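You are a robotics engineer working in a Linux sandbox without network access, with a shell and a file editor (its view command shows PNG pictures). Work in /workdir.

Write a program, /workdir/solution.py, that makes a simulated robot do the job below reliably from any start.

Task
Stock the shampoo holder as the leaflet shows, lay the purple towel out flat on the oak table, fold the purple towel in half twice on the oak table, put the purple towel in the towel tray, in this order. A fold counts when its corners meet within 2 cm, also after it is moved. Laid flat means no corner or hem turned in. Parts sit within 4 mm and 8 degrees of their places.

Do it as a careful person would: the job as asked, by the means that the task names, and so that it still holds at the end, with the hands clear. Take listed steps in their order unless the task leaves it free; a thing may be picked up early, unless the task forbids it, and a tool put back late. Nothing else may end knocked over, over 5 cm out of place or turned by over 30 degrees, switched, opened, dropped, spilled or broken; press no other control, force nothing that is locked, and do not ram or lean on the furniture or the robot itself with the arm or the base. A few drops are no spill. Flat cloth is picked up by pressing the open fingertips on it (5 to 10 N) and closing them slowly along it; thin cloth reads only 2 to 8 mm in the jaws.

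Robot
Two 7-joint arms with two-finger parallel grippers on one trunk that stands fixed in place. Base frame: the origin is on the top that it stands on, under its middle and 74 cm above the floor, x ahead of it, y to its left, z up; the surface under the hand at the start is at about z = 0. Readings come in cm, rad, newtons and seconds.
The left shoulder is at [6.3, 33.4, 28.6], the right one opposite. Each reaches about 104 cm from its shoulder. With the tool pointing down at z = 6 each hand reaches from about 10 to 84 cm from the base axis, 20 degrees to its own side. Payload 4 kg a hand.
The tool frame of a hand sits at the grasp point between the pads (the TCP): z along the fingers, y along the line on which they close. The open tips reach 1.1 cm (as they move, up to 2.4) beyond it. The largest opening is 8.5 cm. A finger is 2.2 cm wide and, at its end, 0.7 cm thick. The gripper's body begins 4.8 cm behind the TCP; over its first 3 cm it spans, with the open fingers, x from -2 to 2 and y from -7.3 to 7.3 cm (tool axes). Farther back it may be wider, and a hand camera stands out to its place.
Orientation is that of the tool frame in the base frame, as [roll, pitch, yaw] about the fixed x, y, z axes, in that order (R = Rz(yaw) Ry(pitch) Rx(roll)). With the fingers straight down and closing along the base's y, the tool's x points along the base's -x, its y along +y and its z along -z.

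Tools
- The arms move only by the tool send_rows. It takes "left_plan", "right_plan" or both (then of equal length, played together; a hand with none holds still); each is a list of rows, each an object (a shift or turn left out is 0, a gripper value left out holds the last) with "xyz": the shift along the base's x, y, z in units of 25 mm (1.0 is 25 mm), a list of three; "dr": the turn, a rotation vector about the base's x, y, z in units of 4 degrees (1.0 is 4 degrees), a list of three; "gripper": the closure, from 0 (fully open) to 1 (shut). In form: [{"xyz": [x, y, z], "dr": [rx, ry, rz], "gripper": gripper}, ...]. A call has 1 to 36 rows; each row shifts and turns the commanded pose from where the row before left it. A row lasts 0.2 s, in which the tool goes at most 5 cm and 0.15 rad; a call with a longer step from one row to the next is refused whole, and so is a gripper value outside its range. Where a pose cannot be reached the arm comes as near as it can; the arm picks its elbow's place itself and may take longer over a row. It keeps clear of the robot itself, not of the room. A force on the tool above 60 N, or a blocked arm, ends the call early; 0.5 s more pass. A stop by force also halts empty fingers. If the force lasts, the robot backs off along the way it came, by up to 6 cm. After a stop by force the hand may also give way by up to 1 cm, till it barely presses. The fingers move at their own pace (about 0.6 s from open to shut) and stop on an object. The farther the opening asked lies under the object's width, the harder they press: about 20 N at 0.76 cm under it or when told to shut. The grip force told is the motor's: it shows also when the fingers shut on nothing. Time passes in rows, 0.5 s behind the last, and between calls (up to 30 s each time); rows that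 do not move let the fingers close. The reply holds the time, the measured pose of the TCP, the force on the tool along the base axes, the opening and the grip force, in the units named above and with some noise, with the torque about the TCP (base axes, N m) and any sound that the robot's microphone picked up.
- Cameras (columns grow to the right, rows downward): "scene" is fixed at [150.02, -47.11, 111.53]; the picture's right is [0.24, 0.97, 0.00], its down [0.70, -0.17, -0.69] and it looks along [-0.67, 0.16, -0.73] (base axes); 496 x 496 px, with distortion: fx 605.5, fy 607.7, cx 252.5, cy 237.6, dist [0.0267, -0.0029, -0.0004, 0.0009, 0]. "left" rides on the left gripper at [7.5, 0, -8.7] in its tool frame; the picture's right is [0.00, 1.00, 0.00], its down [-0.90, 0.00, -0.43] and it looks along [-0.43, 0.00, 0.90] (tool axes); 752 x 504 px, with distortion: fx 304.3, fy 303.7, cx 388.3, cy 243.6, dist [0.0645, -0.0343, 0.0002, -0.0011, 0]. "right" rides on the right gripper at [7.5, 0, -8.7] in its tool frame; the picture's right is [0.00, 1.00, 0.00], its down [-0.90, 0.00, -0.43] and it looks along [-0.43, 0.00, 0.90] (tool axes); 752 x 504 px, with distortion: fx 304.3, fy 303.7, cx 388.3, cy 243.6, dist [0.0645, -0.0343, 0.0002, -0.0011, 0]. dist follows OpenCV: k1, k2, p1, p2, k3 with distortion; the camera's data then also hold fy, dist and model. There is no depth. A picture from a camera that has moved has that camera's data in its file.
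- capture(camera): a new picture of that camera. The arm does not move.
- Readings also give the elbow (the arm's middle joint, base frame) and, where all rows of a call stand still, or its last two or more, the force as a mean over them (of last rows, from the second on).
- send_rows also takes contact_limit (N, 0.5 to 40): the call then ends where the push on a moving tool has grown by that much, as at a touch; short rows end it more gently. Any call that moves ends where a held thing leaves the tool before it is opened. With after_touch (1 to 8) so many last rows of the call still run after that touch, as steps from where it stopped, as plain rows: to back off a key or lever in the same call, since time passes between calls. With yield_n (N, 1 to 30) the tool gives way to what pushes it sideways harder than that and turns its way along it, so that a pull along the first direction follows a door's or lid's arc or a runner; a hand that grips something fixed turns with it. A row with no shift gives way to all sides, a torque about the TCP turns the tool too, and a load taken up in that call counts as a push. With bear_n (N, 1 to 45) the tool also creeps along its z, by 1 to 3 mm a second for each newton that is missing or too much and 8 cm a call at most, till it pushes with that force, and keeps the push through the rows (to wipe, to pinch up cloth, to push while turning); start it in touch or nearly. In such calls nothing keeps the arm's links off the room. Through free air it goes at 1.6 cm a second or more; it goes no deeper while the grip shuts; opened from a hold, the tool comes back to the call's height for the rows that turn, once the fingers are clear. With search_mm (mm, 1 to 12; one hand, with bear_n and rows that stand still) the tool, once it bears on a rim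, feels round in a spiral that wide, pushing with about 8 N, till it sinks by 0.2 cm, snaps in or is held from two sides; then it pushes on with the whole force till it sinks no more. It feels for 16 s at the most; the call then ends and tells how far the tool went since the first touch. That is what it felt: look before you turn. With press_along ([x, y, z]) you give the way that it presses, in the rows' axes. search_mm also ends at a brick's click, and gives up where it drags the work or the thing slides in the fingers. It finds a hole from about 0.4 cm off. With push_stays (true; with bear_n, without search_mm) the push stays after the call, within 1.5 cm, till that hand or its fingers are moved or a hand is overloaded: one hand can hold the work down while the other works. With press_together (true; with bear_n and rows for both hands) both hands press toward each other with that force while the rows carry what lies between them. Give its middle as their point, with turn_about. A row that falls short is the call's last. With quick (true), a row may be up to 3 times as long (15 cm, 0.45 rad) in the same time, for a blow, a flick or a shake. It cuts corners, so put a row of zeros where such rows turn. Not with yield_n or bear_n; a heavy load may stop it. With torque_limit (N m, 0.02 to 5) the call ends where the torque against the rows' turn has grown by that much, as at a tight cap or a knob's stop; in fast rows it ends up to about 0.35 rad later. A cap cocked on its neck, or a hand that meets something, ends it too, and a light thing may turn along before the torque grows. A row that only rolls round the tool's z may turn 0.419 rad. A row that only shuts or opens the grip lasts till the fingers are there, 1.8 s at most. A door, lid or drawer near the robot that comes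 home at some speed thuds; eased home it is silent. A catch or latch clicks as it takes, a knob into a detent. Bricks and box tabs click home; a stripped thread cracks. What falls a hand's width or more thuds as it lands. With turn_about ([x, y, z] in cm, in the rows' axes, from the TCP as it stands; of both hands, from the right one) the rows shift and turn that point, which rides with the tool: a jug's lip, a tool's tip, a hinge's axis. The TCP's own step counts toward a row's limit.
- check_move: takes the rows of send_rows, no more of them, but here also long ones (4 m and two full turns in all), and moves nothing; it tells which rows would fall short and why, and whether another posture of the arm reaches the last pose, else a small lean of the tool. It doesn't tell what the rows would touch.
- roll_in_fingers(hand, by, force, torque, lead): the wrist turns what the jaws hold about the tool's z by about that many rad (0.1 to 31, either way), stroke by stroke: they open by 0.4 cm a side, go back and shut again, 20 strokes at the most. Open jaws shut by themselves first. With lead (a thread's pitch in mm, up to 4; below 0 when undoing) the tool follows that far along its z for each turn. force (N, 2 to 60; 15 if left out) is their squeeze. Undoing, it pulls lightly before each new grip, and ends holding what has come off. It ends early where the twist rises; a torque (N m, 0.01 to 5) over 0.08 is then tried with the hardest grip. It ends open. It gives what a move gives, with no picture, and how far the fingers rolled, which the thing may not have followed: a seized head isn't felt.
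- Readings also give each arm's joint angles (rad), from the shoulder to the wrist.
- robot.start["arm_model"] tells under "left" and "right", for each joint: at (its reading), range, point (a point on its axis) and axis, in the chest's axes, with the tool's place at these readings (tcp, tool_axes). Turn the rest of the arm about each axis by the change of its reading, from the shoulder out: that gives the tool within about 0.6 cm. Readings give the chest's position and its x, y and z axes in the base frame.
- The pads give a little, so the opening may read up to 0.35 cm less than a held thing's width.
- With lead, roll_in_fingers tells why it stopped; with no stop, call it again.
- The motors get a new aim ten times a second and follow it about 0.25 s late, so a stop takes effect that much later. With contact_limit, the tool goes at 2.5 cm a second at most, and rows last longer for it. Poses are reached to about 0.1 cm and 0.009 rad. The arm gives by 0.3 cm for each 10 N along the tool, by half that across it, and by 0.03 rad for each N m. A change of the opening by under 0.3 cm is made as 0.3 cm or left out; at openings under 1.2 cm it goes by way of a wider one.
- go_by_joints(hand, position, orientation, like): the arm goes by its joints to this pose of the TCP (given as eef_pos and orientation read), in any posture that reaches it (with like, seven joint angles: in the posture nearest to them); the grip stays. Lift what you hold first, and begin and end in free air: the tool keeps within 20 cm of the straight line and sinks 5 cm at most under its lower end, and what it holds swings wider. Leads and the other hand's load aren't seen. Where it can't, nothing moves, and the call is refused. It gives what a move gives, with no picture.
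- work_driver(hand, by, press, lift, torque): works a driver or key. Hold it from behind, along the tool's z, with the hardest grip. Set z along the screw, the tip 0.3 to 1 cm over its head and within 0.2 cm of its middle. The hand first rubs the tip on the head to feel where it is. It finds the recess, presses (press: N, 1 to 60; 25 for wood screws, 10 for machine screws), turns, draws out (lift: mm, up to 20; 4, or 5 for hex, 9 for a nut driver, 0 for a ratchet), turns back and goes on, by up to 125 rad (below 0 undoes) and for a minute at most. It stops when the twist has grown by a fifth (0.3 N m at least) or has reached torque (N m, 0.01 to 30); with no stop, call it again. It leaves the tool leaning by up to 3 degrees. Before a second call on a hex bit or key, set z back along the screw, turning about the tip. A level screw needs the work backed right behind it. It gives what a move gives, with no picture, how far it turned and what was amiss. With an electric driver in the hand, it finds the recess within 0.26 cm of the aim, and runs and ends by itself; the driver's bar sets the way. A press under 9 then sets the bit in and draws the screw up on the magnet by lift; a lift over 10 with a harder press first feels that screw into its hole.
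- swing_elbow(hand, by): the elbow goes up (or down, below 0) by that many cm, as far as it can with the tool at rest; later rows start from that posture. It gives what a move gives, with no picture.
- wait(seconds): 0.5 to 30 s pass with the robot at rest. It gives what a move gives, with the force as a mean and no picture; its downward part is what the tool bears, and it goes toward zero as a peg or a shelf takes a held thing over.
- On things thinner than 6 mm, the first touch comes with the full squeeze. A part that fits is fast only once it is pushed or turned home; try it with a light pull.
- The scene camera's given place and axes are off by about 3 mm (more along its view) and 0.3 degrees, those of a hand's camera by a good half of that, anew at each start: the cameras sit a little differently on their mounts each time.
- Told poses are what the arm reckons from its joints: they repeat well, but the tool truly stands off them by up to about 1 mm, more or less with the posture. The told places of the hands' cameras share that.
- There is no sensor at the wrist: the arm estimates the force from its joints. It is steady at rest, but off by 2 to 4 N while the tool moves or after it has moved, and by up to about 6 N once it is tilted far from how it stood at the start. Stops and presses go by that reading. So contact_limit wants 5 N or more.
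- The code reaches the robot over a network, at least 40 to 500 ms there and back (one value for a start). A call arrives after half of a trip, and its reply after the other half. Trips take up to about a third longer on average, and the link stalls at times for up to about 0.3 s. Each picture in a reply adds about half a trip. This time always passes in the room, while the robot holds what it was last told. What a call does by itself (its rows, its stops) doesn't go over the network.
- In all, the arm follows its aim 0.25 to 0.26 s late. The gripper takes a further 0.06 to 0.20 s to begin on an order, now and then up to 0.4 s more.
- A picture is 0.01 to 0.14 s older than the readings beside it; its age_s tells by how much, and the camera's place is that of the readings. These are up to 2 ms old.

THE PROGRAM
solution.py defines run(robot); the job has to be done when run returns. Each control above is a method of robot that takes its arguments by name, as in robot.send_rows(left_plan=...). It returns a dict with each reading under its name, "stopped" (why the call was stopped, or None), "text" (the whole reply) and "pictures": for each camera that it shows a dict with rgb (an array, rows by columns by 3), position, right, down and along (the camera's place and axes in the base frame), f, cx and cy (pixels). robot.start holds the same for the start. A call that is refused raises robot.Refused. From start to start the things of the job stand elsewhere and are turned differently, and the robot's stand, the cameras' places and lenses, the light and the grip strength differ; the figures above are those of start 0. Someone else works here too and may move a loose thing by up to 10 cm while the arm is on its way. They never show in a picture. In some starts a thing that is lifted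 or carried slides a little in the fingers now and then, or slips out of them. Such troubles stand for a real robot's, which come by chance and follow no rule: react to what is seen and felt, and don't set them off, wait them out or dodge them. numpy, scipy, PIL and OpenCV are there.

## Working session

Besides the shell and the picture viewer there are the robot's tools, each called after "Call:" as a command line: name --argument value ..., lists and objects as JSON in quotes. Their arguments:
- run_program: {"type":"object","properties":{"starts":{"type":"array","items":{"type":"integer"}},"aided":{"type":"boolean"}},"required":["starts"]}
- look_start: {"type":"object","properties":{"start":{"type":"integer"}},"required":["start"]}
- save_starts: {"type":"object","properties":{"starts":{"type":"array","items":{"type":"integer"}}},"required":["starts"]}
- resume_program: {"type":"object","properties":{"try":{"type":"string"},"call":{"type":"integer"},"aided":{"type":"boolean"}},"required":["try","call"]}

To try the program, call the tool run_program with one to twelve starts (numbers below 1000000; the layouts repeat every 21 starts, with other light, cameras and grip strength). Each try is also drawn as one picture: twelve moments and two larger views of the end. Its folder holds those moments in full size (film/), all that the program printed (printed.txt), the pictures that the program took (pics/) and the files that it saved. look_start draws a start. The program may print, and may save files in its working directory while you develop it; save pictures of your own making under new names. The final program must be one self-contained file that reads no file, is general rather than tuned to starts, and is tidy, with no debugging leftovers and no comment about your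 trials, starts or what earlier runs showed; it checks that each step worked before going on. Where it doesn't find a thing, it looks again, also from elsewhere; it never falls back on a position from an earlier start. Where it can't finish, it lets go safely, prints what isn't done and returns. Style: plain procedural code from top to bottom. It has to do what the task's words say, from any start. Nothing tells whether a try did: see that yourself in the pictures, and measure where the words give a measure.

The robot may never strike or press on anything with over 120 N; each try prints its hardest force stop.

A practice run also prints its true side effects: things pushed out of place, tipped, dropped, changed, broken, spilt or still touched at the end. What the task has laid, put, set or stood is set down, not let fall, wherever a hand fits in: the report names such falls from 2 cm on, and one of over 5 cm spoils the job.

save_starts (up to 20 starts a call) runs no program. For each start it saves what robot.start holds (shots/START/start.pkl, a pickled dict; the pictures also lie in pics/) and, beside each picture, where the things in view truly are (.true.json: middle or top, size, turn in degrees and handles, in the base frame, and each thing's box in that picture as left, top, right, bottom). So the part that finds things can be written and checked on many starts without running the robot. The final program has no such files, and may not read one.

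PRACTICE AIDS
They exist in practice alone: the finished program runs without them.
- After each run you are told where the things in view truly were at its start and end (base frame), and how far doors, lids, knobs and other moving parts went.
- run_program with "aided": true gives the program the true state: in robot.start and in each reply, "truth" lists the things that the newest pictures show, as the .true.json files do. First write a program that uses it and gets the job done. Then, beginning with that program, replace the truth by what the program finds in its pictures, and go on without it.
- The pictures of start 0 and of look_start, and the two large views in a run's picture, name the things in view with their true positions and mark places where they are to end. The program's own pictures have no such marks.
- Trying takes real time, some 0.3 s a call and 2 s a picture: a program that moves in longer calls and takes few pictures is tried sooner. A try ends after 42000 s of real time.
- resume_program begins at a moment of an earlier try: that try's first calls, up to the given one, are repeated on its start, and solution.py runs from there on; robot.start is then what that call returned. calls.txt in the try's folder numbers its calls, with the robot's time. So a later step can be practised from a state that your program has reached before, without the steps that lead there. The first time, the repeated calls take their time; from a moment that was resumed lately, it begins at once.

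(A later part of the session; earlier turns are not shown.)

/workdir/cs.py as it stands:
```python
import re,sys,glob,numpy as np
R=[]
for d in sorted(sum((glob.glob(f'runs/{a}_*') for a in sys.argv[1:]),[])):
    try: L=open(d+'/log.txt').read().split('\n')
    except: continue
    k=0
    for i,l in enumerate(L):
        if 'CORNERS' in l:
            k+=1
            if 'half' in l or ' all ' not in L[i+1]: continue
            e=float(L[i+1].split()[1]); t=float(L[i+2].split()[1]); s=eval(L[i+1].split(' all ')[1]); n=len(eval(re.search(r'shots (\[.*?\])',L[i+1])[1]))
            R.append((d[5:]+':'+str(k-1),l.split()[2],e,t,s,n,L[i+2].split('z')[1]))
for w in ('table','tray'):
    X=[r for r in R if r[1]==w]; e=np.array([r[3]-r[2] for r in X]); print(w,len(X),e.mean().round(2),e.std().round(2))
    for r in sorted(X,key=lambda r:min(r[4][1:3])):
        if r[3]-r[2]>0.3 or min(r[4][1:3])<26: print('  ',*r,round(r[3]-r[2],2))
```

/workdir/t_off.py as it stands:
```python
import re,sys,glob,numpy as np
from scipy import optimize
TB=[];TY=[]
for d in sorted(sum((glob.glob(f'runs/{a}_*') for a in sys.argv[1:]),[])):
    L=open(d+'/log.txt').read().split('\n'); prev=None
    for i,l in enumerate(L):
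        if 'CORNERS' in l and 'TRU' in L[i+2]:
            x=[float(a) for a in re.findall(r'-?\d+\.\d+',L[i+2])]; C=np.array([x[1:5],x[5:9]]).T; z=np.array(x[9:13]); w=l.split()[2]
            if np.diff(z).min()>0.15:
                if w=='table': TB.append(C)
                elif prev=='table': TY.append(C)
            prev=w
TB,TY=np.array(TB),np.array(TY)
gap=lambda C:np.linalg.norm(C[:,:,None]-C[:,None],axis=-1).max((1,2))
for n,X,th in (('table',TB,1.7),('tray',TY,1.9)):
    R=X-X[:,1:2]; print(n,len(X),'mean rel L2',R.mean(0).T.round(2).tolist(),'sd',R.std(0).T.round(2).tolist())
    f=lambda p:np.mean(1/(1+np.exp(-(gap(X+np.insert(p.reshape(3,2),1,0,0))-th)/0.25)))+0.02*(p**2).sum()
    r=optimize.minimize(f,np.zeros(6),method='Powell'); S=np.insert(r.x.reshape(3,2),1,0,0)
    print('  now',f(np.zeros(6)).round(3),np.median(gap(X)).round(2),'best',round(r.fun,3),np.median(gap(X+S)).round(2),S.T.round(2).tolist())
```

```bash
cd /workdir; cat src/d_view.py src/z_dev.py; for r in 063 064 065 067; do echo $r; python3 seq.py $r | grep -o 'S3 g[0-9.]*' | cut -d g -f2 | tr '\n' ' '; echo; done
```

```text
# ---------------------------------------------------------------- measuring how the corners meet
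# A folded towel's "ways" are the unit vectors toward its open end and its open side.

# Near an open corner each layer is a slab. It may be shifted, sloped, skewed and bent by usual amounts.
SLAB = np.array([(u, v, z) for z in (0.24, -0.24) for u, v in ((0, 0), (0, -2.2), (0, -9), (-9, -9), (-9, 0), (-2.2, 0))])
SLAB_EDGES = np.array([(0, 1, 7, 6), (1, 2, 8, 7), (0, 5, 11, 6), (5, 4, 10, 11)])
SLAB_TERMS = np.c_[np.ones(12), -SLAB[:, :2] / 2.2, np.maximum(-SLAB[:, :2] / 2.2 - 1, 0)]
SLAB_CHANGES = np.array([amount * np.outer(SLAB_TERMS[:, term], np.eye(3)[axis]) for amount, term, axis in
                         ((1.2, 0, 0), (1.2, 0, 1), (0.35, 0, 2), (0.3, 1, 2), (0.3, 2, 2), (0.1, 1, 1), (0.1, 2, 0),
                          (0.15, 3, 2), (0.15, 4, 2))])
# For the four layers, from the lowest up: the usual shift of each in those amounts, and how firmly it is expected.
# The outer layers, which go round the second fold, end short of the inner ones; the lowest layer lies nearly flat.
LAYERS = 4
USUAL = np.pad([(0.3, 0.15, -2.6), (0.9, 0.1, -0.9), (0.95, 0.25, 0.6), (0.0, 0.1, 2.6)], ((0, 0), (0, 6)))
FIRMNESS = [(1, 1, 5, 10, 10, 0.3, 0.3, 10, 10)] + [(1.5, 1.5, 1, 1, 1, 0.3, 0.3, 1, 1)] * 2 + [(0.7, 0.7, 1, 1, 1, 0.3, 0.3, 1, 1)]
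PATCH = 62
AIMS = np.array([tool(heading, tilt, roll) for heading in HEADINGS for tilt in np.arange(-1.0, 0.7, 0.2) for roll in (-0.4, 0, 0.4)])
LENS = np.array([(0, 1, 0), (-0.9, 0, -0.43), (-0.43, 0, 0.9)])


def own_ways(ways):
    """The towel's axes as last seen, pointing like the given ones."""
    axes = direction(world['towel'][2] + np.arange(4) * np.pi / 2)
    return axes[np.argmax(ways @ axes.T, 1)]


def corner_of(outline, ways):
    """Where the rim lines that face these two ways meet."""
    centre, reach = world['towel'][:2], ((outline - world['towel'][:2]) @ ways.T).max(0)
    rims = [rim_point(outline, centre + (reach[1 - k] - 4) * ways[1 - k], ways[k]) for k in (0, 1)]
    return centre + ((rims - centre) * ways).sum(1) @ ways


def look_from(eye, target):
    """A view of a point from a given place, by whichever hand gets there."""
    x, y, z = (((target - eye) @ AIMS) @ LENS.T).T
    rotations = AIMS[(abs(x) < 0.8 * z) & (y > -0.5 * z) & (y < 0)]
    positions, scores = eye - rotations @ CAMERA, []
    for hand in HANDS:
        gap = np.minimum(slack(hand, positions, rotations), clearance(hand, (positions, rotations), OPEN, alone=True) - 1.5)
        gap = np.minimum(gap, positions[:, 2] - 5)
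        twist = abs(posture(hand, positions, rotations)[4] - posture(hand, *pose(hand))[4])
        effort = 0.5 * twist + rotations[:, 2, 2] + 0.05 * length(positions - pose(hand)[0])
        scores.append(np.where(gap > 0, 2 * np.minimum(gap, 1.5) - effort, -np.inf))
    if not np.isfinite(scores).any():
        raise Trouble('no viewpoint is within reach')
    side, best = np.unravel_index(np.argmax(scores), np.shape(scores))
    park(HANDS[1 - side])
    travel(HANDS[side], (positions[best], rotations[best]), OPEN)
    log('   view', tt())
    return look(HANDS[side])


def corner_patch(view, origin, axes):
    """A view's square round the open corner, as maps (edges across rows, edges across columns, weight, cloth),
    and the matrix that projects into it from the corner's own axes."""
    view = dict(view, usable=view['usable'].copy())
    for x, y, yaw, half_x, half_y, _, top in blocks['tray']:
        if length(view['position'][:2] - (x, y)) < length(view['position'][:2] - origin[:2]) + 12 and length(origin[:2] - (x, y)) < 16:
            rim = placed(np.array([x, y, yaw]), rectangle((2 * half_x + 0.3, 2 * half_y + 0.3)))
            blank_out(view, np.vstack([at_height(rim, 0.0), at_height(rim, top + 0.1)]))
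    centre = np.round(project(view, origin))
    rgb, usable, purple = [cv2.getRectSubPix(view[layer].astype(np.float32), (2 * PATCH + 1,) * 2, tuple(centre.tolist()))
                           for layer in ('rgb', 'usable', 'cloth')]
    weight = usable * np.clip((PATCH - 2 - np.hypot(*np.mgrid[-PATCH:PATCH + 1, -PATCH:PATCH + 1])) / 35, 0, 1)
    maps = []
    for axis, line in enumerate(((11, 1), (1, 11))):
        step = length(np.diff(np.log(rgb + 6), axis=axis, append=0))
        step -= ndimage.median_filter(step, line)
        crest = step >= ndimage.maximum_filter1d(step, 3, axis=axis)
        maps.append(weight * crest * cv2.dilate(purple, np.ones((5, 5))) * np.tanh(np.maximum(step - 0.01, 0) / 0.08))
    cloth = np.minimum(usable * (2 * purple - 1), weight * (2 * purple - 1))
    probes = np.array(list(itertools.product((-4, -1, 2), (-4, -1, 2), (-2, 0, 2), (1,))), float)
    points = origin + probes[:, :3] @ axes
    depths = (points - view['position']) @ view['axes'][2:].T
    pixels = np.c_[project(view, points) - centre + PATCH, np.ones(len(points))]
    return np.array(maps + [weight, cloth], np.float32), np.linalg.lstsq(probes, pixels * depths, rcond=None)[0]


def slabs(guess):
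    """A guess has a row of changes for each layer, then two rows for small shifts of the pictures."""
    return SLAB + np.tensordot(guess[:-2], SLAB_CHANGES, 1)


def draw_slabs(guess, matrices):
    """The slabs' faces, numbered, as each view would show them; the views lie one below the other."""
    points = slabs(guess).reshape(-1, 3) @ matrices[:, :3] + matrices[:, 3:]
    pixels = points[..., :2] / points[..., 2:] + 0.7 * guess[-2:, :len(matrices)].T[:, None]
    pixels = np.round(16 * pixels).astype(np.int32).reshape(len(matrices), -1, len(SLAB), 2)
    images = np.zeros((len(matrices), 2 * PATCH + 1, 2 * PATCH + 1), np.uint8)
    for image, outlines, edges in zip(images, pixels, pixels[:, :, SLAB_EDGES].copy()):
        for layer in range(len(outlines)):
            for k, face in enumerate([*edges[layer], outlines[layer, :6]]):
                cv2.fillConvexPoly(image, face, 3 * layer + k // 2 + 1, shift=4)
    return np.concatenate(images)


def slab_judge(patches, bands):
    """A score for guesses: it gains by each seen edge that a drawn one lies near, and loses by drawn ones that are not seen."""
    *edges, weight, cloth = np.concatenate([maps for maps, _ in patches], 1)
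    matrices = np.array([matrix for _, matrix in patches])
    kernels = [[np.ones(np.roll((band, 1), axis), np.uint8) for band in bands] for axis in (0, 1)]
    unseen = [np.maximum(weight - sum(cv2.dilate(edge, kernel) for kernel in own), 0) for edge, own in zip(edges, kernels)]
    crests = [(np.flatnonzero(edge), edge[edge > 0]) for edge in edges]

    def score(guess):
        faces = draw_slabs(guess, matrices)
        total = 0.12 * np.vdot(cloth, faces > 0)
        for axis, (cells, strengths) in enumerate(crests):
            drawn = (faces != np.roll(faces, -1, axis)).view(np.uint8)
            total += sum(cv2.dilate(drawn, kernel).ravel()[cells] for kernel in kernels[axis]) @ strengths / 2
            total -= 0.25 * np.vdot(unseen[axis], drawn)
        return total / len(patches)
    return score


def oddness(guess):
    """What a guess loses by being unusual, and by layers that pass through each other."""
    overlap = np.maximum(0.45 - np.diff(slabs(guess)[:, 0, 2]), 0).sum()
    return np.vdot(FIRMNESS, (guess[:-2] - USUAL) ** 2) + (guess[-2:] ** 2).sum() + 100 * overlap


def anneal(guess, judge, heat, stride, steps=300):
    best, (rows, count) = judge(guess) - oddness(guess), guess.shape
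    for step in range(steps):
        trial, (turn, row) = guess.copy(), divmod(step, rows - 1)
        trial[row + (row == rows - 2) * (turn % 2)] += (random.normal(0, stride, count) * np.exp(random.uniform(-3, 0))
                                                        * (random.random(count) < 0.35))
        value = judge(trial) - oddness(trial)
        if value > best - heat * (1 - step / steps) * random.exponential():
            guess, best = trial, value
    return best, guess


def fit_slabs(patches):
    """The guess that fits best, and how much each of its layers adds to the score.

    Several guesses are annealed side by side, and take over single layers from each other."""
    loose, close = slab_judge(patches, (3, 7)), slab_judge(patches, (1, 3))
    pool, shifts = [], np.arange(len(SLAB_CHANGES)) < 2
    for _ in range(12):
        guess = np.pad(USUAL + random.normal(0, 0.6, USUAL.shape) * shifts, ((0, 2), (0, 0)))
        pool.append(anneal(anneal(guess, loose, 0.6, 1.5)[1], close, 0.3, 1.0))
    for turn in range(18 * LAYERS):
        index, layer = random.integers(len(pool)), turn % LAYERS
        guess, trials = pool[index][1], []
        for source, row in [pair for _, donor in pool for pair in enumerate(donor[:-2])]:
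            if length(row[:2] - guess[layer, :2]) > 0.25:
                trials.append(guess.copy())
                trials[-1][layer] = row if source == layer else np.r_[row[:2], guess[layer, 2], row[3:]]
        guess = max(trials, key=lambda trial: loose(trial) - oddness(trial) + random.normal(0, 1.6), default=guess)
        pool[index] = max(pool[index], anneal(guess, close, 0.3, 1.0), key=lambda fit: fit[0])
        pool.sort(key=lambda fit: -fit[0])
        if turn % 24 == 23:
            pool[-4:] = pool[:4]
    guess = max((anneal(guess, close, 0.1, 0.4, 600) for _, guess in pool[:3]), key=lambda fit: fit[0])[1]
    withdrawn = guess - 5 * np.eye(len(guess))[:LAYERS, :, None] * shifts
    return guess, close(guess) - np.array([close(trial) for trial in withdrawn])


def measure_corners(corner, ways):
    """Where the layers' corners lie along the towel's ways, from the lowest up, and how much wider their gap may truly be.

    A corner that does not show is taken to lie well behind the others. The lowest one may be half hidden
    on the table, but has to show clearly in the tray."""
    in_tray = within(world['tray'], TRAY, corner) > 0
    origin, axes = at_height(corner - (1.2, 0.6) @ ways, 1.2 + 0.45 * in_tray), np.vstack([at_height(ways, 0.0), UP])
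    patches = []
    shots = []  # dev
    for azimuth, elevation in ((0.8, 1.55), (0.8, 1.05), (0.0, 0.5 + 0.15 * in_tray), (0.8, 0.55), (1.57, 0.45)):
        for rise in np.arange(0, 0.9, 0.2):
            with suppress(Trouble):
                eye = origin + 18.5 * (at_height(np.cos(elevation + rise) * direction(azimuth), np.sin(elevation + rise)) @ axes)
                patches.append(corner_patch(look_from(eye, origin), origin, axes))
                shots.append(state['shots'])  # dev
                break
    guess, support = fit_slabs(patches) if len(patches) > 1 else (None, np.zeros(LAYERS))
    if support.max() < 14:
        raise Trouble("the towel's corners were not seen")
    corners = slabs(guess)[:, 0, :2]
    log_corners(origin, axes, shots, corners, support)
    support[0] += -12 if in_tray else 12
    corners[support < 14, 0] = np.minimum(corners[support < 14, 0], corners[:, 0].max() - 2.0)
    return corners, np.interp(support.min(), (14, 32), (0.3, 0.0))


def widest_gap(corners):
    return length(corners[..., None, :] - corners[..., None, :, :]).max((-1, -2))


# ---- development hooks
import builtins, sys, pickle, time, traceback
_log = open('log.txt', 'a')
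import collections
TRUTH = collections.defaultdict(lambda: collections.defaultdict(lambda: None))
def log(*a):
    builtins.print(f"[{state.get('reading', {}).get('clock', 0):.0f}]", *a, file=_log); _log.flush()
def r1(v, n=1): return np.round(np.array(v, float), n).tolist()
def force(hand):
    return np.array(state['reading'][hand + '_force'], float)
_call = call
def call(control, **arguments):
    r = _call(control, **arguments)
    state['calls'] = state.get('calls', 0) + 1
    for t in r.get('truth') or []: TRUTH[t['name']] = t
    if control != 'check_move':
        for l in r['text'].split('\n'):
            k = l.split(':')[0]
            if not (k in ('clock', 'chest position', 'chest axes', 'taken', 'stops so far', 'hardest press of base, trunk or arm so far') or k.split('_', 1)[-1] in ('eef_pos', 'orientation', 'force', 'torque', 'width', 'finger_force', 'joint angles', 'elbow', 'mean force') or 'joints allow' in k or control == 'capture'):
                log('   >', state['calls'], l[:200])
    return r
TN = {'shampoo bottle': 'small shampoo bottle', 'rinse bottle': 'small rinse bottle', 'tonic bottle': 'scalp tonic bottle', 'mask tub': 'small mask tub', 'scalp brush': 'scalp brush'}
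def tr(name):
    t = TRUTH.get(TN.get(name, name), {})
    return [t.get('centre')] + [(k, v) for k, v in t.items() if k not in ('name', 'centre', 'box', 'size', 'yaw')]
def true_seat(name):
    t = TRUTH.get('shampoo holder')
    return state.get('aided') and r1(placed(np.array([*t['centre'][:2], np.radians(t['yaw'])]), PARTS[name]['seat']), 2)
_digest = digest
def digest(camera, picture):
    v = _digest(camera, picture)
    state['shots'] = n = state.get('shots', 0) + 1
    keep = {k: picture[k] for k in picture if k != 'rgb'}
    pickle.dump(dict(keep, name=camera, png=cv2.imencode('.png', np.asarray(picture['rgb']))[1], truth={k: dict(v) for k, v in TRUTH.items()}, world=dict(world), blocks=dict(blocks), frames=dict(frames), stocked=set(stocked),
                     state={k: x for k, x in state.items() if k not in ('robot', 'reading')},
                     reading={k: x for k, x in state['reading'].items() if k not in ('pictures', 'truth')}), open(f'shot{n:03d}.pkl', 'wb'))
    log('   shot', n, camera, 'call', state.get('calls'))
    return v
def rel(hand, name):
    if not state.get('aided'): return None
    call('check_move', left_plan=[{}])
    P, R = pose(hand)
    return r1((np.array(TRUTH[TN[name]]['centre']) - P) @ R, 2), tr(name)
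import collections
def tt():
    if not state.get('aided'): return None
    call('check_move', left_plan=[{}])
    t = TRUTH['purple towel']; C = np.array(t['own_corners'])
    s = f"T {t['own_corners']} open {t['lies_open']} top {t['top_z']}"
    if t['lies_open'] < 0.56: s += ' gaps ' + ' '.join(f"{i}{j}:{length((C[i] - C[j])[:2]):.1f}" for i, j in ((0, 1), (3, 2), (0, 3), (1, 2), (0, 2), (1, 3)))
    return s
def log_corners(origin, axes, shots, corners, support):
    f = lambda x: ' '.join(f'{a:5.1f}' for a in x)
    s = f'EST {widest_gap(corners):.2f} u {f(corners[:, 0])} v {f(corners[:, 1])} support {support.min():.0f} shots {shots} all {r1(support, 0)}'
    C = None
    if state.get('aided'):
        tt(); C = (np.array(TRUTH['purple towel']['own_corners']) - origin) @ axes.T
        C = C[np.argsort(length(C[:, :2]))[:len(corners)]]; C = C[np.argsort(C[:, 2])]
        s += f'\n      TRU {widest_gap(C[:, :2]):.2f} u {f(C[:, 0])} v {f(C[:, 1])} z {f(C[:, 2] + origin[2])}'
    log('CORNERS', 'half' if len(corners) == 2 else 'tray' if origin[2] > 1.4 else 'table', '\n     ', s)
    pickle.dump(dict(origin=origin, axes=axes, shots=shots, est=corners, score=support.min(), true=C), open(f'corners{shots[-1]:03d}.pkl', 'wb'))


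_run = run
def run(robot):
    state['aided'] = bool(robot.start.get('truth'))
    for t in robot.start.get('truth') or []: TRUTH[t['name']] = t
    try: _run(robot); log('END', tt())
    except Exception: log(traceback.format_exc()); raise
063

064

065
1.8 1.55 0.65 1.87 0.66 0.84 0.25 1.6 1.85 0.84 0.64 1.64 1.57 0.65 1.59 1.55 1.61 0.41 0.71 1.92 1.64 1.64 0.58 1.82 1.82 0.64 
067
1.59 2.08 0.68 2.0 0.96 0.81 1.68 1.8 1.84 0.84 1.64 0.73 0.64 1.96 0.5 1.44 0.68 0.61 0.5 1.67 1.77 1.8 0.94 0.48 1.89 2.01 0.84 0.8 1.79 0.68 1.76 0.61 0.68 1.76 
```

```bash
cd /workdir; python3 cs.py 067 2>&1 | cut -c1-220 | head -120; python3 t_off.py 067 | tail -30
```

```text
table 35 0.28 0.73
   067_start245:0 table 2.13 1.25 [1.0, 5.0, 116.0, 48.0] 5    0.8   1.6   2.0   2.9 -0.88
   067_start232:3 table 1.92 2.24 [107.0, 9.0, 80.0, 71.0] 5    0.3   0.9   1.0   1.9 0.32
   067_start240:0 table 1.19 3.41 [13.0, 166.0, 12.0, 46.0] 5    0.3   0.7   0.8   2.0 2.22
   067_start249:4 table 1.6 1.58 [28.0, 139.0, 13.0, 43.0] 5    0.3   0.6   1.0   2.0 -0.02
   067_start240:3 table 1.96 2.77 [37.0, 40.0, 16.0, 69.0] 5    0.3   0.8   0.9   2.0 0.81
   067_start249:5 table 1.43 1.22 [56.0, 42.0, 16.0, 53.0] 5    0.3   0.7   1.3   2.0 -0.21
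   067_start240:5 table 1.87 2.11 [17.0, 222.0, 18.0, 57.0] 5    0.3   0.8   1.1   2.1 0.24
   067_start246:0 table 1.93 2.64 [19.0, 18.0, 45.0, 46.0] 5    0.8   1.2   1.4   1.7 0.71
   067_start240:2 table 2.88 3.62 [50.0, 23.0, 44.0, 16.0] 5    0.3   0.6   0.7   1.3 0.74
   067_start240:1 table 0.93 3.45 [18.0, 105.0, 25.0, 27.0] 5    0.3   0.5   0.5   1.6 2.52
   067_start250:1 table 0.47 3.09 [80.0, 53.0, 27.0, 15.0] 5    0.3   0.7   1.2   1.8 2.62
tray 55 0.08 0.49
   067_start236:3 tray 0.75 0.72 [39.0, 8.0, 99.0, 69.0] 5    0.7   1.3   1.9   2.5 -0.03
   067_start249:1 tray 1.71 1.75 [114.0, 97.0, 8.0, 23.0] 5    0.7   1.4   2.0   2.5 0.04
   067_start249:8 tray 1.62 1.9 [66.0, 110.0, 8.0, 30.0] 5    0.7   1.2   1.7   2.4 0.28
   067_start234:5 tray 1.69 1.78 [32.0, 13.0, 131.0, 54.0] 5    0.7   1.3   1.6   2.4 0.09
   067_start234:7 tray 2.02 1.98 [23.0, 14.0, 115.0, 54.0] 5    0.7   1.2   1.7   2.5 -0.04
   067_start250:2 tray 0.88 3.83 [46.0, 16.0, 39.0, 42.0] 5    0.7   1.4   1.5   2.0 2.95
   067_start236:2 tray 1.26 1.5 [40.0, 19.0, 76.0, 44.0] 5    0.7   1.3   1.9   2.5 0.24
   067_start249:6 tray 1.62 1.71 [100.0, 74.0, 19.0, 45.0] 5    0.7   1.3   1.8   2.5 0.09
   067_start234:10 tray 1.77 1.9 [58.0, 62.0, 20.0, 102.0] 5    0.7   1.3   1.9   2.2 0.13
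   067_start232:11 tray 2.14 2.28 [32.0, 22.0, 125.0, 93.0] 5    0.7   1.4   1.8   2.4 0.14
   067_start249:7 tray 1.46 1.84 [108.0, 85.0, 22.0, 45.0] 5    0.8   1.3   1.8   2.4 0.38
   067_start234:6 tray 1.68 1.78 [53.0, 25.0, 81.0, 32.0] 5    0.7   1.3   1.9   2.5 0.1
   067_start236:1 tray 1.61 2.02 [64.0, 32.0, 114.0, 25.0] 5    0.7   1.3   2.1   2.5 0.41
table 30 mean rel L2 [[-0.83, 0.0, 0.05, -0.94], [-0.09, 0.0, 0.08, -0.17]] sd [[0.53, 0.0, 0.59, 0.49], [0.98, 0.0, 1.0, 0.97]]
  now 0.457 1.54 best 0.323 1.16 [[0.63, 0.0, -0.0, 0.41], [-0.11, 0.0, -0.21, 0.38]]
tray 15 mean rel L2 [[-0.67, 0.0, -0.31, -1.76], [0.34, 0.0, 0.13, -0.14]] sd [[0.42, 0.0, 0.31, 0.46], [0.61, 0.0, 0.53, 0.63]]
  now 0.537 2.01 best 0.095 1.17 [[0.28, 0.0, 0.15, 1.31], [-0.3, 0.0, -0.09, 0.08]]
```

```bash
cd /workdir; cat cs.py; cat cshow.py; for s in 231 232 234 236 237 240 241 245 246 249 250 251; do echo == $s; grep -A2 'CORNERS table' runs/067_start$s/log.txt | grep -v '^--' | grep -v CORNERS | sed -e 's/shots \[[^]]*\]//' | cut -c5-140; done
```

```text
import re,sys,glob,numpy as np
R=[]
for d in sorted(sum((glob.glob(f'runs/{a}_*') for a in sys.argv[1:]),[])):
    try: L=open(d+'/log.txt').read().split('\n')
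    except: continue
    k=0
    for i,l in enumerate(L):
        if 'CORNERS' in l:
            k+=1
            if 'half' in l or ' all ' not in L[i+1]: continue
            e=float(L[i+1].split()[1]); t=float(L[i+2].split()[1]); s=eval(L[i+1].split(' all ')[1]); n=len(eval(re.search(r'shots (\[.*?\])',L[i+1])[1]))
            R.append((d[5:]+':'+str(k-1),l.split()[2],e,t,s,n,L[i+2].split('z')[1]))
for w in ('table','tray'):
    X=[r for r in R if r[1]==w]; e=np.array([r[3]-r[2] for r in X]); print(w,len(X),e.mean().round(2),e.std().round(2))
    for r in sorted(X,key=lambda r:min(r[4][1:3])):
        if r[3]-r[2]>0.3 or min(r[4][1:3])<26: print('  ',*r,round(r[3]-r[2],2))
exec(open('dev.py').read())
ims=[]
for a in sys.argv[1:]:
    run,n=a.split(':'); f=sorted(glob.glob(f'runs/{run}/corners*.pkl'))[int(n)]; c=pickle.load(open(f,'rb'))
    for k in range(5):
        if k>=len(c['shots']): ims.append(np.zeros((380,380,3),np.uint8)); continue
        v=shot(run,c['shots'][k]); ce=project(v,c['origin']); S=3.8; h=50
        im=cv2.resize(cv2.getRectSubPix(v['raw'][...,::-1].copy(),(2*h,2*h),tuple(ce.tolist())),None,fx=S,fy=S,interpolation=cv2.INTER_CUBIC)
        im=np.clip(255*(im/255.)**0.7,0,255).astype(np.uint8)
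        for P,col in ((c['true'],(0,255,0)),(np.c_[c['est'],c['true'][:,2]],(0,0,255))):
            for j,p in enumerate(project(v,c['origin']+P@c['axes'])):
                q=tuple(np.round((p-ce+h)*S).astype(int).tolist()); cv2.circle(im,q,2,col,-1)
                if j==0: cv2.circle(im,q,6,col,1)
        if k==0: cv2.putText(im,a,(3,16),0,0.5,(0,0,0),2)
        ims.append(im)
mont(ims,'v/m.png',5)
== 231
  EST 1.46 u   0.6   0.7   1.1  -0.2 v   0.6   0.8   0.7   0.1 support 42  all [62.0, 42.0, 93.0, 47.0]
  TRU 1.26 u   0.6   0.7   1.0  -0.1 v   0.8   0.9   0.7   0.2 z   0.3   0.9   1.4   2.3
== 232
  EST 1.29 u   0.2   1.1   1.0   0.5 v   0.7  -0.2   0.8  -0.0 support 49  all [71.0, 50.0, 72.0, 49.0]
  TRU 1.49 u   0.4   1.5   1.2   0.5 v   0.8  -0.2   0.6   0.1 z   0.3   0.8   1.0   2.5
  EST 1.92 u  -0.0   0.1   1.1  -0.6 v   0.5  -0.5  -0.3   0.6 support 9  all [107.0, 9.0, 80.0, 71.0]
  TRU 2.24 u   0.3   1.3   0.7  -0.4 v   0.7  -0.4  -1.2   0.7 z   0.3   0.9   1.0   1.9
  EST 1.74 u  -0.1   1.3   1.2   0.1 v   1.1   0.2   0.6  -0.4 support 40  all [80.0, 55.0, 113.0, 40.0]
  TRU 1.89 u  -0.1   1.5   1.3   0.4 v   1.4   0.4   0.8  -0.4 z   0.3   0.8   1.4   2.2
  EST 2.59 u   0.2   0.9   1.0  -1.2 v  -1.4  -0.6  -0.4   0.7 support 7  all [7.0, 63.0, 65.0, 64.0]
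  TRU 2.78 u   0.5   1.2   1.3  -1.0 v  -1.5  -0.4  -0.3   0.8 z   0.3   0.9   1.5   2.2
== 234
  EST 1.69 u   0.1   1.0   1.1   0.0 v  -0.4   0.2   0.6  -0.7 support 5  all [5.0, 41.0, 68.0, 36.0]
  TRU 1.61 u   0.0   1.0   1.1   0.1 v  -0.5   0.1   0.3  -0.9 z   0.3   0.7   1.3   2.2
  EST 1.31 u   0.0   0.9   1.2  -0.0 v   0.4   0.3   0.7   0.2 support 36  all [36.0, 43.0, 76.0, 36.0]
  TRU 1.39 u   0.1   0.9   1.2  -0.1 v   0.3   0.2   0.4  -0.1 z   0.3   0.8   1.4   2.0
  EST 0.87 u   0.3   1.1   1.1   0.5 v   0.2   0.5   0.5   0.2 support 12  all [12.0, 46.0, 53.0, 54.0]
  TRU 1.04 u   0.2   1.1   1.1   0.6 v  -0.1   0.4   0.2  -0.1 z   0.3   0.8   1.4   2.0
== 236
  EST 1.16 u   0.6   1.5   1.3   0.4 v  -0.3  -0.1   0.4  -0.3 support 27  all [28.0, 27.0, 126.0, 48.0]
  TRU 1.34 u   0.7   1.4   1.2   0.1 v  -0.3  -0.1   0.2  -0.4 z   0.3   0.8   1.4   2.1
  EST 1.76 u   0.8   1.2   1.4  -0.0 v  -0.8   0.0   0.3  -0.8 support 3  all [3.0, 30.0, 52.0, 27.0]
  TRU 1.60 u   0.7   1.2   1.4   0.1 v  -0.9  -0.0  -0.1  -0.9 z   0.3   0.8   1.4   2.4
  EST 1.65 u  -0.4   1.2   1.2   0.3 v   0.1  -0.1   0.0   0.1 support 36  all [45.0, 74.0, 36.0, 54.0]
  TRU 1.63 u  -0.4   1.2   1.0   0.2 v   0.1  -0.2  -0.0   0.0 z   0.3   0.7   1.3   2.0
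== 237
  EST 2.36 u   0.2   0.8   1.4  -0.7 v  -1.3  -0.6  -0.7   0.5 support 7  all [7.0, 71.0, 82.0, 77.0]
  TRU 2.51 u   0.2   0.8   1.4  -0.8 v  -1.4  -0.5  -0.7   0.4 z   0.3   0.9   1.5   1.9
  EST 1.92 u  -0.2   1.3   1.5   0.3 v   0.7  -0.5   0.2  -0.2 support 27  all [110.0, 27.0, 91.0, 59.0]
  TRU 1.77 u  -0.1   1.1   1.3   0.2 v   0.8  -0.5   0.1  -0.2 z   0.3   0.7   1.2   2.2
  EST 1.70 u  -0.0   1.6   1.3   1.1 v   0.4   0.1   0.4  -0.9 support 55  all [55.0, 70.0, 100.0, 64.0]
  TRU 1.91 u  -0.0   1.7   1.3   1.3 v   0.5   0.1   0.4  -0.9 z   0.3   0.8   1.4   2.0
== 240
  EST 1.19 u   0.2   1.1   0.7   0.6 v   0.2   0.8  -0.3   0.0 support 12  all [13.0, 166.0, 12.0, 46.0]
  TRU 3.41 u   0.2   1.2   0.9   0.9 v   0.3   0.8  -2.6  -0.1 z   0.3   0.7   0.8   2.0
  EST 0.93 u   0.4   0.6   0.4   0.3 v  -0.0   0.8  -0.1   0.1 support 18  all [18.0, 105.0, 25.0, 27.0]
  TRU 3.45 u   0.2   0.7   1.8   0.5 v  -0.2   0.7  -2.5  -0.1 z   0.3   0.5   0.5   1.6
  EST 2.88 u   0.4   1.6   0.4   0.4 v   0.1  -2.1   0.5   0.4 support 16  all [50.0, 23.0, 44.0, 16.0]
  TRU 3.62 u   0.4   0.0   1.8   0.5 v   0.1   1.0  -2.1   0.4 z   0.3   0.6   0.7   1.3
  EST 1.96 u   1.5   1.2   1.3  -0.2 v  -0.5   0.3   0.4   0.5 support 16  all [37.0, 40.0, 16.0, 69.0]
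  TRU 2.77 u   1.8   1.4   1.5  -0.1 v  -0.6   0.2  -2.0   0.3 z   0.3   0.8   0.9   2.0
  EST 3.61 u  -0.5   1.4  -0.4  -0.0 v  -0.3  -2.2   0.9  -1.1 support 31  all [32.0, 41.0, 92.0, 31.0]
  TRU 3.83 u  -0.1  -0.4   1.7   0.2 v  -0.5   0.7  -2.5  -1.2 z   0.6   0.8   1.0   2.0
  EST 1.87 u  -0.4   1.3  -0.2  -0.1 v   0.1   0.7  -0.2   0.4 support 17  all [17.0, 222.0, 18.0, 57.0]
  TRU 2.11 u  -0.2   0.9   1.3   0.2 v  -0.1  -1.5   0.6   0.2 z   0.3   0.8   1.1   2.1
== 241
  EST 1.27 u   0.1   1.2   1.3   0.2 v   0.3   0.6   0.8   0.1 support 21  all [21.0, 49.0, 100.0, 43.0]
  TRU 1.17 u   0.1   1.1   1.2   0.3 v   0.4   0.6   0.6  -0.0 z   0.3   0.8   1.4   2.6
  EST 1.42 u   0.1   1.5   1.4   0.2 v   0.5   0.5   0.7   0.2 support 34  all [34.0, 86.0, 81.0, 68.0]
  TRU 1.50 u   0.0   1.5   1.4   0.2 v   0.5   0.5   0.4   0.1 z   0.3   0.8   1.4   2.3
  EST 1.31 u   0.2   1.5   1.3   0.3 v   0.5   0.5   0.7  -0.0 support 43  all [43.0, 71.0, 61.0, 78.0]
  TRU 1.39 u   0.2   1.5   1.3   0.3 v   0.6   0.4   0.4  -0.1 z   0.3   0.8   1.4   2.6
== 245
  EST 2.13 u  -0.2   0.6   1.2   0.2 v  -1.2  -0.3   0.4   0.2 support 1  all [1.0, 5.0, 116.0, 48.0]
  TRU 1.25 u   0.2   1.1   0.0  -0.1 v   0.1   0.4   0.2  -0.0 z   0.8   1.6   2.0   2.9
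== 246
  EST 1.93 u   0.6   0.5   0.5   0.2 v  -1.2  -0.1   0.6   0.7 support 18  all [19.0, 18.0, 45.0, 46.0]
  TRU 2.64 u   1.1   0.4   1.2   0.2 v  -2.1   0.1  -2.0   0.4 z   0.8   1.2   1.4   1.7
  EST 1.45 u   0.6   1.5   1.4   0.1 v   0.7   0.3  -0.0  -0.1 support 55  all [109.0, 102.0, 68.0, 55.0]
  TRU 1.36 u   0.3   1.5   1.3   0.2 v   0.6   0.1  -0.3  -0.4 z   0.3   0.9   1.4   2.4
== 249
  EST 1.07 u   0.5   0.8   0.9   0.0 v  -0.3   0.7   0.7   0.1 support 12  all [12.0, 57.0, 83.0, 22.0]
  TRU 1.28 u   0.7   1.0   1.0   0.0 v  -0.5   0.7   0.5   0.0 z   0.3   1.2   1.8   2.4
  EST 1.82 u   0.1   1.2   1.3   0.2 v   0.7  -0.0   0.7  -0.8 support 27  all [45.0, 36.0, 52.0, 27.0]
  TRU 1.66 u   0.1   1.3   1.2   0.5 v   0.9  -0.2   0.6  -0.7 z   0.3   1.0   1.4   2.3
  EST 1.60 u  -0.5   1.1  -0.2  -0.0 v   0.3   0.6   0.2   0.5 support 13  all [28.0, 139.0, 13.0, 43.0]
  TRU 1.58 u  -0.5   0.4   1.0   0.1 v   0.5  -0.1   0.5   0.5 z   0.3   0.6   1.0   2.0
  EST 1.43 u   0.4   1.0   1.0  -0.1 v   0.4   0.1  -0.4   0.5 support 16  all [56.0, 42.0, 16.0, 53.0]
  TRU 1.22 u   0.6   0.9   1.1  -0.1 v   0.4  -0.0   0.1   0.5 z   0.3   0.7   1.3   2.0
== 250
  EST 1.60 u  -0.2   0.6   1.3   0.2 v  -0.1   0.6   0.5  -0.4 support 2  all [2.0, 75.0, 98.0, 48.0]
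  TRU 1.61 u   0.1   0.8   1.1  -0.0 v  -0.6   0.7   0.6  -0.2 z   0.3   0.8   1.3   2.2
  EST 0.47 u   0.3   0.6   0.4   0.4 v   0.0   0.1   0.4   0.5 support 15  all [80.0, 53.0, 27.0, 15.0]
  TRU 3.09 u   0.3   1.4   0.3   0.3 v   0.2  -2.2   0.6   0.7 z   0.3   0.7   1.2   1.8
== 251
  EST 1.85 u   0.9   1.3   1.4  -0.3 v  -0.9   0.2   0.1   0.5 support 5  all [5.0, 80.0, 63.0, 70.0]
  TRU 1.80 u   0.9   1.5   1.5  -0.2 v  -1.0   0.0   0.0   0.4 z   0.3   0.9   1.5   2.0
  EST 2.11 u   0.9   1.7   0.7   0.8 v  -0.3   0.3   0.7  -1.4 support 21  all [21.0, 96.0, 85.0, 35.0]
  TRU 2.20 u   1.0   1.8   0.7   0.8 v  -0.5   0.2   0.5  -1.7 z   0.4   1.0   1.4   2.2
  EST 1.39 u   0.5   0.8   1.4   0.1 v   0.6   0.8   0.6   0.3 support 27  all [27.0, 47.0, 92.0, 68.0]
  TRU 1.25 u   0.1   0.6   1.1  -0.1 v  -0.1   0.9   0.6   0.3 z   0.3   0.7   1.1   2.0
```

```bash
cd /workdir; awk -F'[][]' '$2+0>=1060 || $2==""' runs/067_start250/log.txt | grep -v ' shot ' | grep -v 'view T' | tail -75 | cut -c1-260
```

```text
      TRU 1.61 u   0.1   0.8   1.1  -0.0 v  -0.6   0.7   0.6  -0.2 z   0.3   0.8   1.3   2.2
[1063] towel [35.2, 40.11, 1.57] [43.95, 26.94] area 1.013 1 T [[48.6, 61.9, 0.8], [22.1, 61.8, 0.6], [22.7, 18.0, 0.5], [48.8, 19.1, 0.7]] open 1.0 top 1.2
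[1063] sizes [[43.54, 43.07], [25.98, 26.55]] 0.967 tray -36.54
[1063] flat? [[42.73, 26.47], [43.56, 25.99]] -0.93 [0.95, 0.95, 0.94, 0.93]
[1063] STAGE 1
[1063] flat? [[42.73, 26.47], [43.56, 25.99]] -0.93 [0.95, 0.95, 0.94, 0.93]
[1063] plan F1 7.2
[1070] pinch left [22.0, 59.9] [1.0, 0.02] tilt -0.2 shift -0.05 1.0
[1077]    shut True -0.1 0.36 [-1.2, -0.5, 0.6]
[1084] pinch right [22.6, 20.0] [1.0, 0.02] tilt -0.0 shift -0.35 1.0
[1091]    shut True -0.1 0.4 [-0.5, -1.3, -1.9]
[1092]    left behind 0.0 1.0 0.32 T [[48.4, 62.0, 0.8], [29.3, 61.6, 8.2], [29.6, 19.9, 8.4], [48.6, 18.9, 0.7]] open 0.78 top 8.4
[1092]    left behind 0.0 1.0 0.4 T [[48.4, 62.0, 0.8], [29.3, 61.6, 8.2], [29.6, 19.9, 8.4], [48.6, 18.9, 0.7]] open 0.78 top 8.4
[1096]    widths left 13.35 [13.0, 13.45, 13.35, 13.35, 13.3, 13.25, 13.15]
[1096]    widths right 12.3 [11.9, 11.95, 12.05, 12.15, 12.25, 12.35, 12.45]
[1096]    OVER [-1.4, 0.7] wanted [-0.52, -0.14] cuts [0.0, 0.0] T [[49.8, 62.0, 0.8], [45.3, 62.9, 2.6], [44.7, 21.8, 3.0], [48.0, 18.9, 1.2]] open 0.51 top 3.3 gaps 01:4.6 32:4.4 03:43.1 12:41.1 02:40.5 13:44.1
[1101]    widths left 13.4 [12.6, 13.4, 13.45, 13.4, 13.4, 13.3, 13.25]
[1101]    widths right 12.45 [12.25, 12.3, 12.35, 12.35, 12.4, 12.5, 12.5]
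[1101]    OVER [-1.5, 0.4] wanted [-0.52, -0.14] cuts [-0.88, 0.84] T [[50.8, 61.7, 0.8], [46.1, 62.8, 2.5], [43.9, 21.8, 2.9], [47.9, 19.0, 0.9]] open 0.51 top 3.2 gaps 01:4.8 32:4.9 03:42.8 12:41.1 02:40.5 13:43.8
[1108]    widths left 13.55 [12.35, 13.25, 13.6, 13.55, 13.45, 13.4, 13.35]
[1108]    widths right 12.6 [12.6, 12.6, 12.55, 12.6, 12.55, 12.65, 12.6]
[1108]    OVER [-1.8, 0.1] wanted [-0.52, -0.14] cuts [-1.5, 1.39] T [[51.5, 61.7, 0.8], [46.8, 62.9, 2.5], [43.2, 21.8, 2.8], [47.8, 19.2, 0.9]] open 0.51 top 3.1 gaps 01:4.9 32:5.3 03:42.7 12:41.3 02:40.8 13:43.7
[1114]    widths left 13.9 [13.4, 13.95, 13.9, 13.85, 13.8, 13.75, 13.65]
[1114]    widths right 12.65 [12.75, 12.7, 12.65, 12.6, 12.65, 12.6, 12.6]
[1114]    OVER [-2.5, -0.0] wanted [-0.52, -0.14] cuts [-1.5, 1.63] T [[51.8, 61.9, 0.8], [46.8, 62.8, 2.5], [43.0, 21.8, 2.7], [47.9, 19.3, 0.9]] open 0.51 top 3.0 gaps 01:5.1 32:5.5 03:42.8 12:41.2 02:41.1 13:43.5
[1120]    laid [0.32, 0.4] T [[52.1, 61.8, 0.8], [46.7, 62.9, 2.4], [42.9, 21.8, 2.6], [47.6, 19.4, 0.9]] open 0.51 top 3.0 gaps 01:5.5 32:5.3 03:42.6 12:41.3 02:41.0 13:43.5
[1138] towel [41.99, 41.91, 1.51] [44.36, 14.09] area 0.509 2 T [[50.1, 62.4, 0.7], [47.9, 63.5, 1.0], [46.4, 20.9, 1.0], [46.3, 19.0, 0.8]] open 0.53 top 2.0 gaps 01:2.5 32:1.9 03:43.6 12:42.6 02:41.7 13:44.5
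[1138] sizes [[43.38, 43.15], [12.58, 13.5]] 0.921 tray -24.61
[1138] STAGE 2
[1138] plan F2 12.9
[1142] pinch left [40.7, 19.9] [0.09, 1.0] tilt -0.0 shift -0.15 1.0
[1150]    shut True -0.2 0.68 [-1.6, -1.2, 1.0]
[1152]    left behind 0.0 1.0 0.65 T [[50.3, 62.1, 0.8], [48.1, 63.3, 0.9], [47.9, 30.9, 14.2], [45.1, 28.1, 11.2]] open 0.41 top 15.0 gaps 01:2.5 32:4.0 03:34.4 12:32.4 02:31.3 13:35.3
[1157]    laid [0.65] T [[50.3, 62.1, 0.5], [48.1, 63.3, 1.0], [50.7, 60.4, 4.5], [48.3, 56.1, 4.5]] open 0.28 top 6.3 gaps 01:2.5 32:4.9 03:6.3 12:3.9 02:1.7 13:7.2
[1162] towel [42.78, 52.62, 1.49] [22.16, 14.35] area 0.264 1 T [[50.3, 62.1, 0.3], [48.0, 63.4, 0.7], [50.7, 62.1, 1.2], [50.8, 62.1, 1.8]] open 0.28 top 3.3 gaps 01:2.6 32:0.1 03:0.5 12:3.0 02:0.4 13:3.1
[1162] sizes [[21.42, 21.52], [13.72, 14.25]] 0.939 tray -22.91
[1162] STAGE 3
[1181] CORNERS table 
      TRU 3.09 u   0.3   1.4   0.3   0.3 v   0.2  -2.2   0.6   0.7 z   0.3   0.7   1.2   1.8
[1181] offsets [[0.46, -0.53], [-0.42, -0.22], [-0.71, -0.08]]
[1203] tray [72.78, 50.58, 1.57] [72.78, 50.19, 1.57] 1.0 [[73.0, 50.5, 1.1], ('tilt', 0), ('foot_top_z', [0.0, 2.2])]
[1203] plan carry 10.9 [[1.0, -0.0], [-0.0, -1.0]]
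[1207] pinch left [47.5, 63.2] [-0.08, -1.0] tilt -0.0 shift -0.05 1.0
[1216]    shut True 1.1 1.76 [-1.8, -2.8, -0.1]
[1230]    laid [1.44] T [[88.6, 44.8, 3.7], [89.4, 46.7, 2.7], [88.8, 44.3, 4.4], [89.3, 43.8, 5.4]] open 0.21 top 8.0 gaps 01:2.1 32:0.7 03:1.2 12:2.5 02:0.5 13:2.9
[1239] towel [85.34, 49.74, 0.19] [20.32, 15.48] area 0.24 1 T [[93.8, 44.9, -2.8], [95.1, 48.7, -2.9], [95.1, 45.4, -2.7], [95.6, 45.0, -2.3]] open 0.26 top 4.9 gaps 01:4.0 32:0.6 03:1.8 12:3.3 02:1.4 13:3.7
[1239] sizes [[19.58, 17.04], [14.23, 10.53]] 0.864 tray -7.2
[1239] STAGE 4
[1239] plan tug 2.2
[1245] pinch left [75.0, 49.7] [1.0, -0.0] tilt -0.0 shift 0.6 1.0
[1252]    shut True -0.15 1.15 [-4.4, -3.9, 4.8]
[1257]    laid [1.19] T [[83.6, 45.2, 0.7], [83.8, 48.9, 1.5], [82.8, 45.6, 1.5], [82.7, 45.2, 2.0]] open 0.26 top 5.8 gaps 01:3.7 32:0.4 03:0.9 12:3.4 02:0.9 13:3.9
[1266] towel [71.94, 50.61, 0.16] [22.08, 14.93] area 0.274 1 T [[83.5, 45.2, 0.7], [83.7, 48.9, 1.5], [82.8, 45.7, 1.4], [82.7, 45.2, 2.0]] open 0.28 top 3.8 gaps 01:3.7 32:0.5 03:0.8 12:3.3 02:0.9 13:3.8
[1266] sizes [[21.5, 21.17], [14.08, 14.81]] 0.941 tray 0.59
[1266] STAGE 4
[1267] tray [72.78, 50.19, 1.57] [72.72, 50.17, 1.57] 1.0 [[72.9, 50.5, 1.1], ('tilt', 0), ('foot_top_z', [0.0, 2.2])]
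[1267] sizes [[21.5, 21.17], [14.08, 14.81]] 0.941 tray 0.57
[1283] CORNERS tray 
      TRU 3.83 u   0.9   0.2   1.6   0.1 v   0.4  -0.3  -3.3   0.2 z   0.7   1.4   1.5   2.0
[1306] holder [60.02, -21.31, 3.09] 0.98 [60.0, -21.4, 1.5] 177.0
[1306] check shampoo bottle 0.04 0.96
[1306] check tonic bottle 0.08 0.98
[1306] check rinse bottle 0.02 1.0
[1306] check scalp brush 0.41 0.8
[1306] check mask tub 0.15 0.95
[1310] END T [[83.5, 45.2, 0.7], [83.7, 48.9, 1.5], [82.8, 45.7, 1.4], [82.7, 45.2, 2.0]] open 0.28 top 3.8 gaps 01:3.7 32:0.5 03:0.8 12:3.3 02:0.9 13:3.8
```

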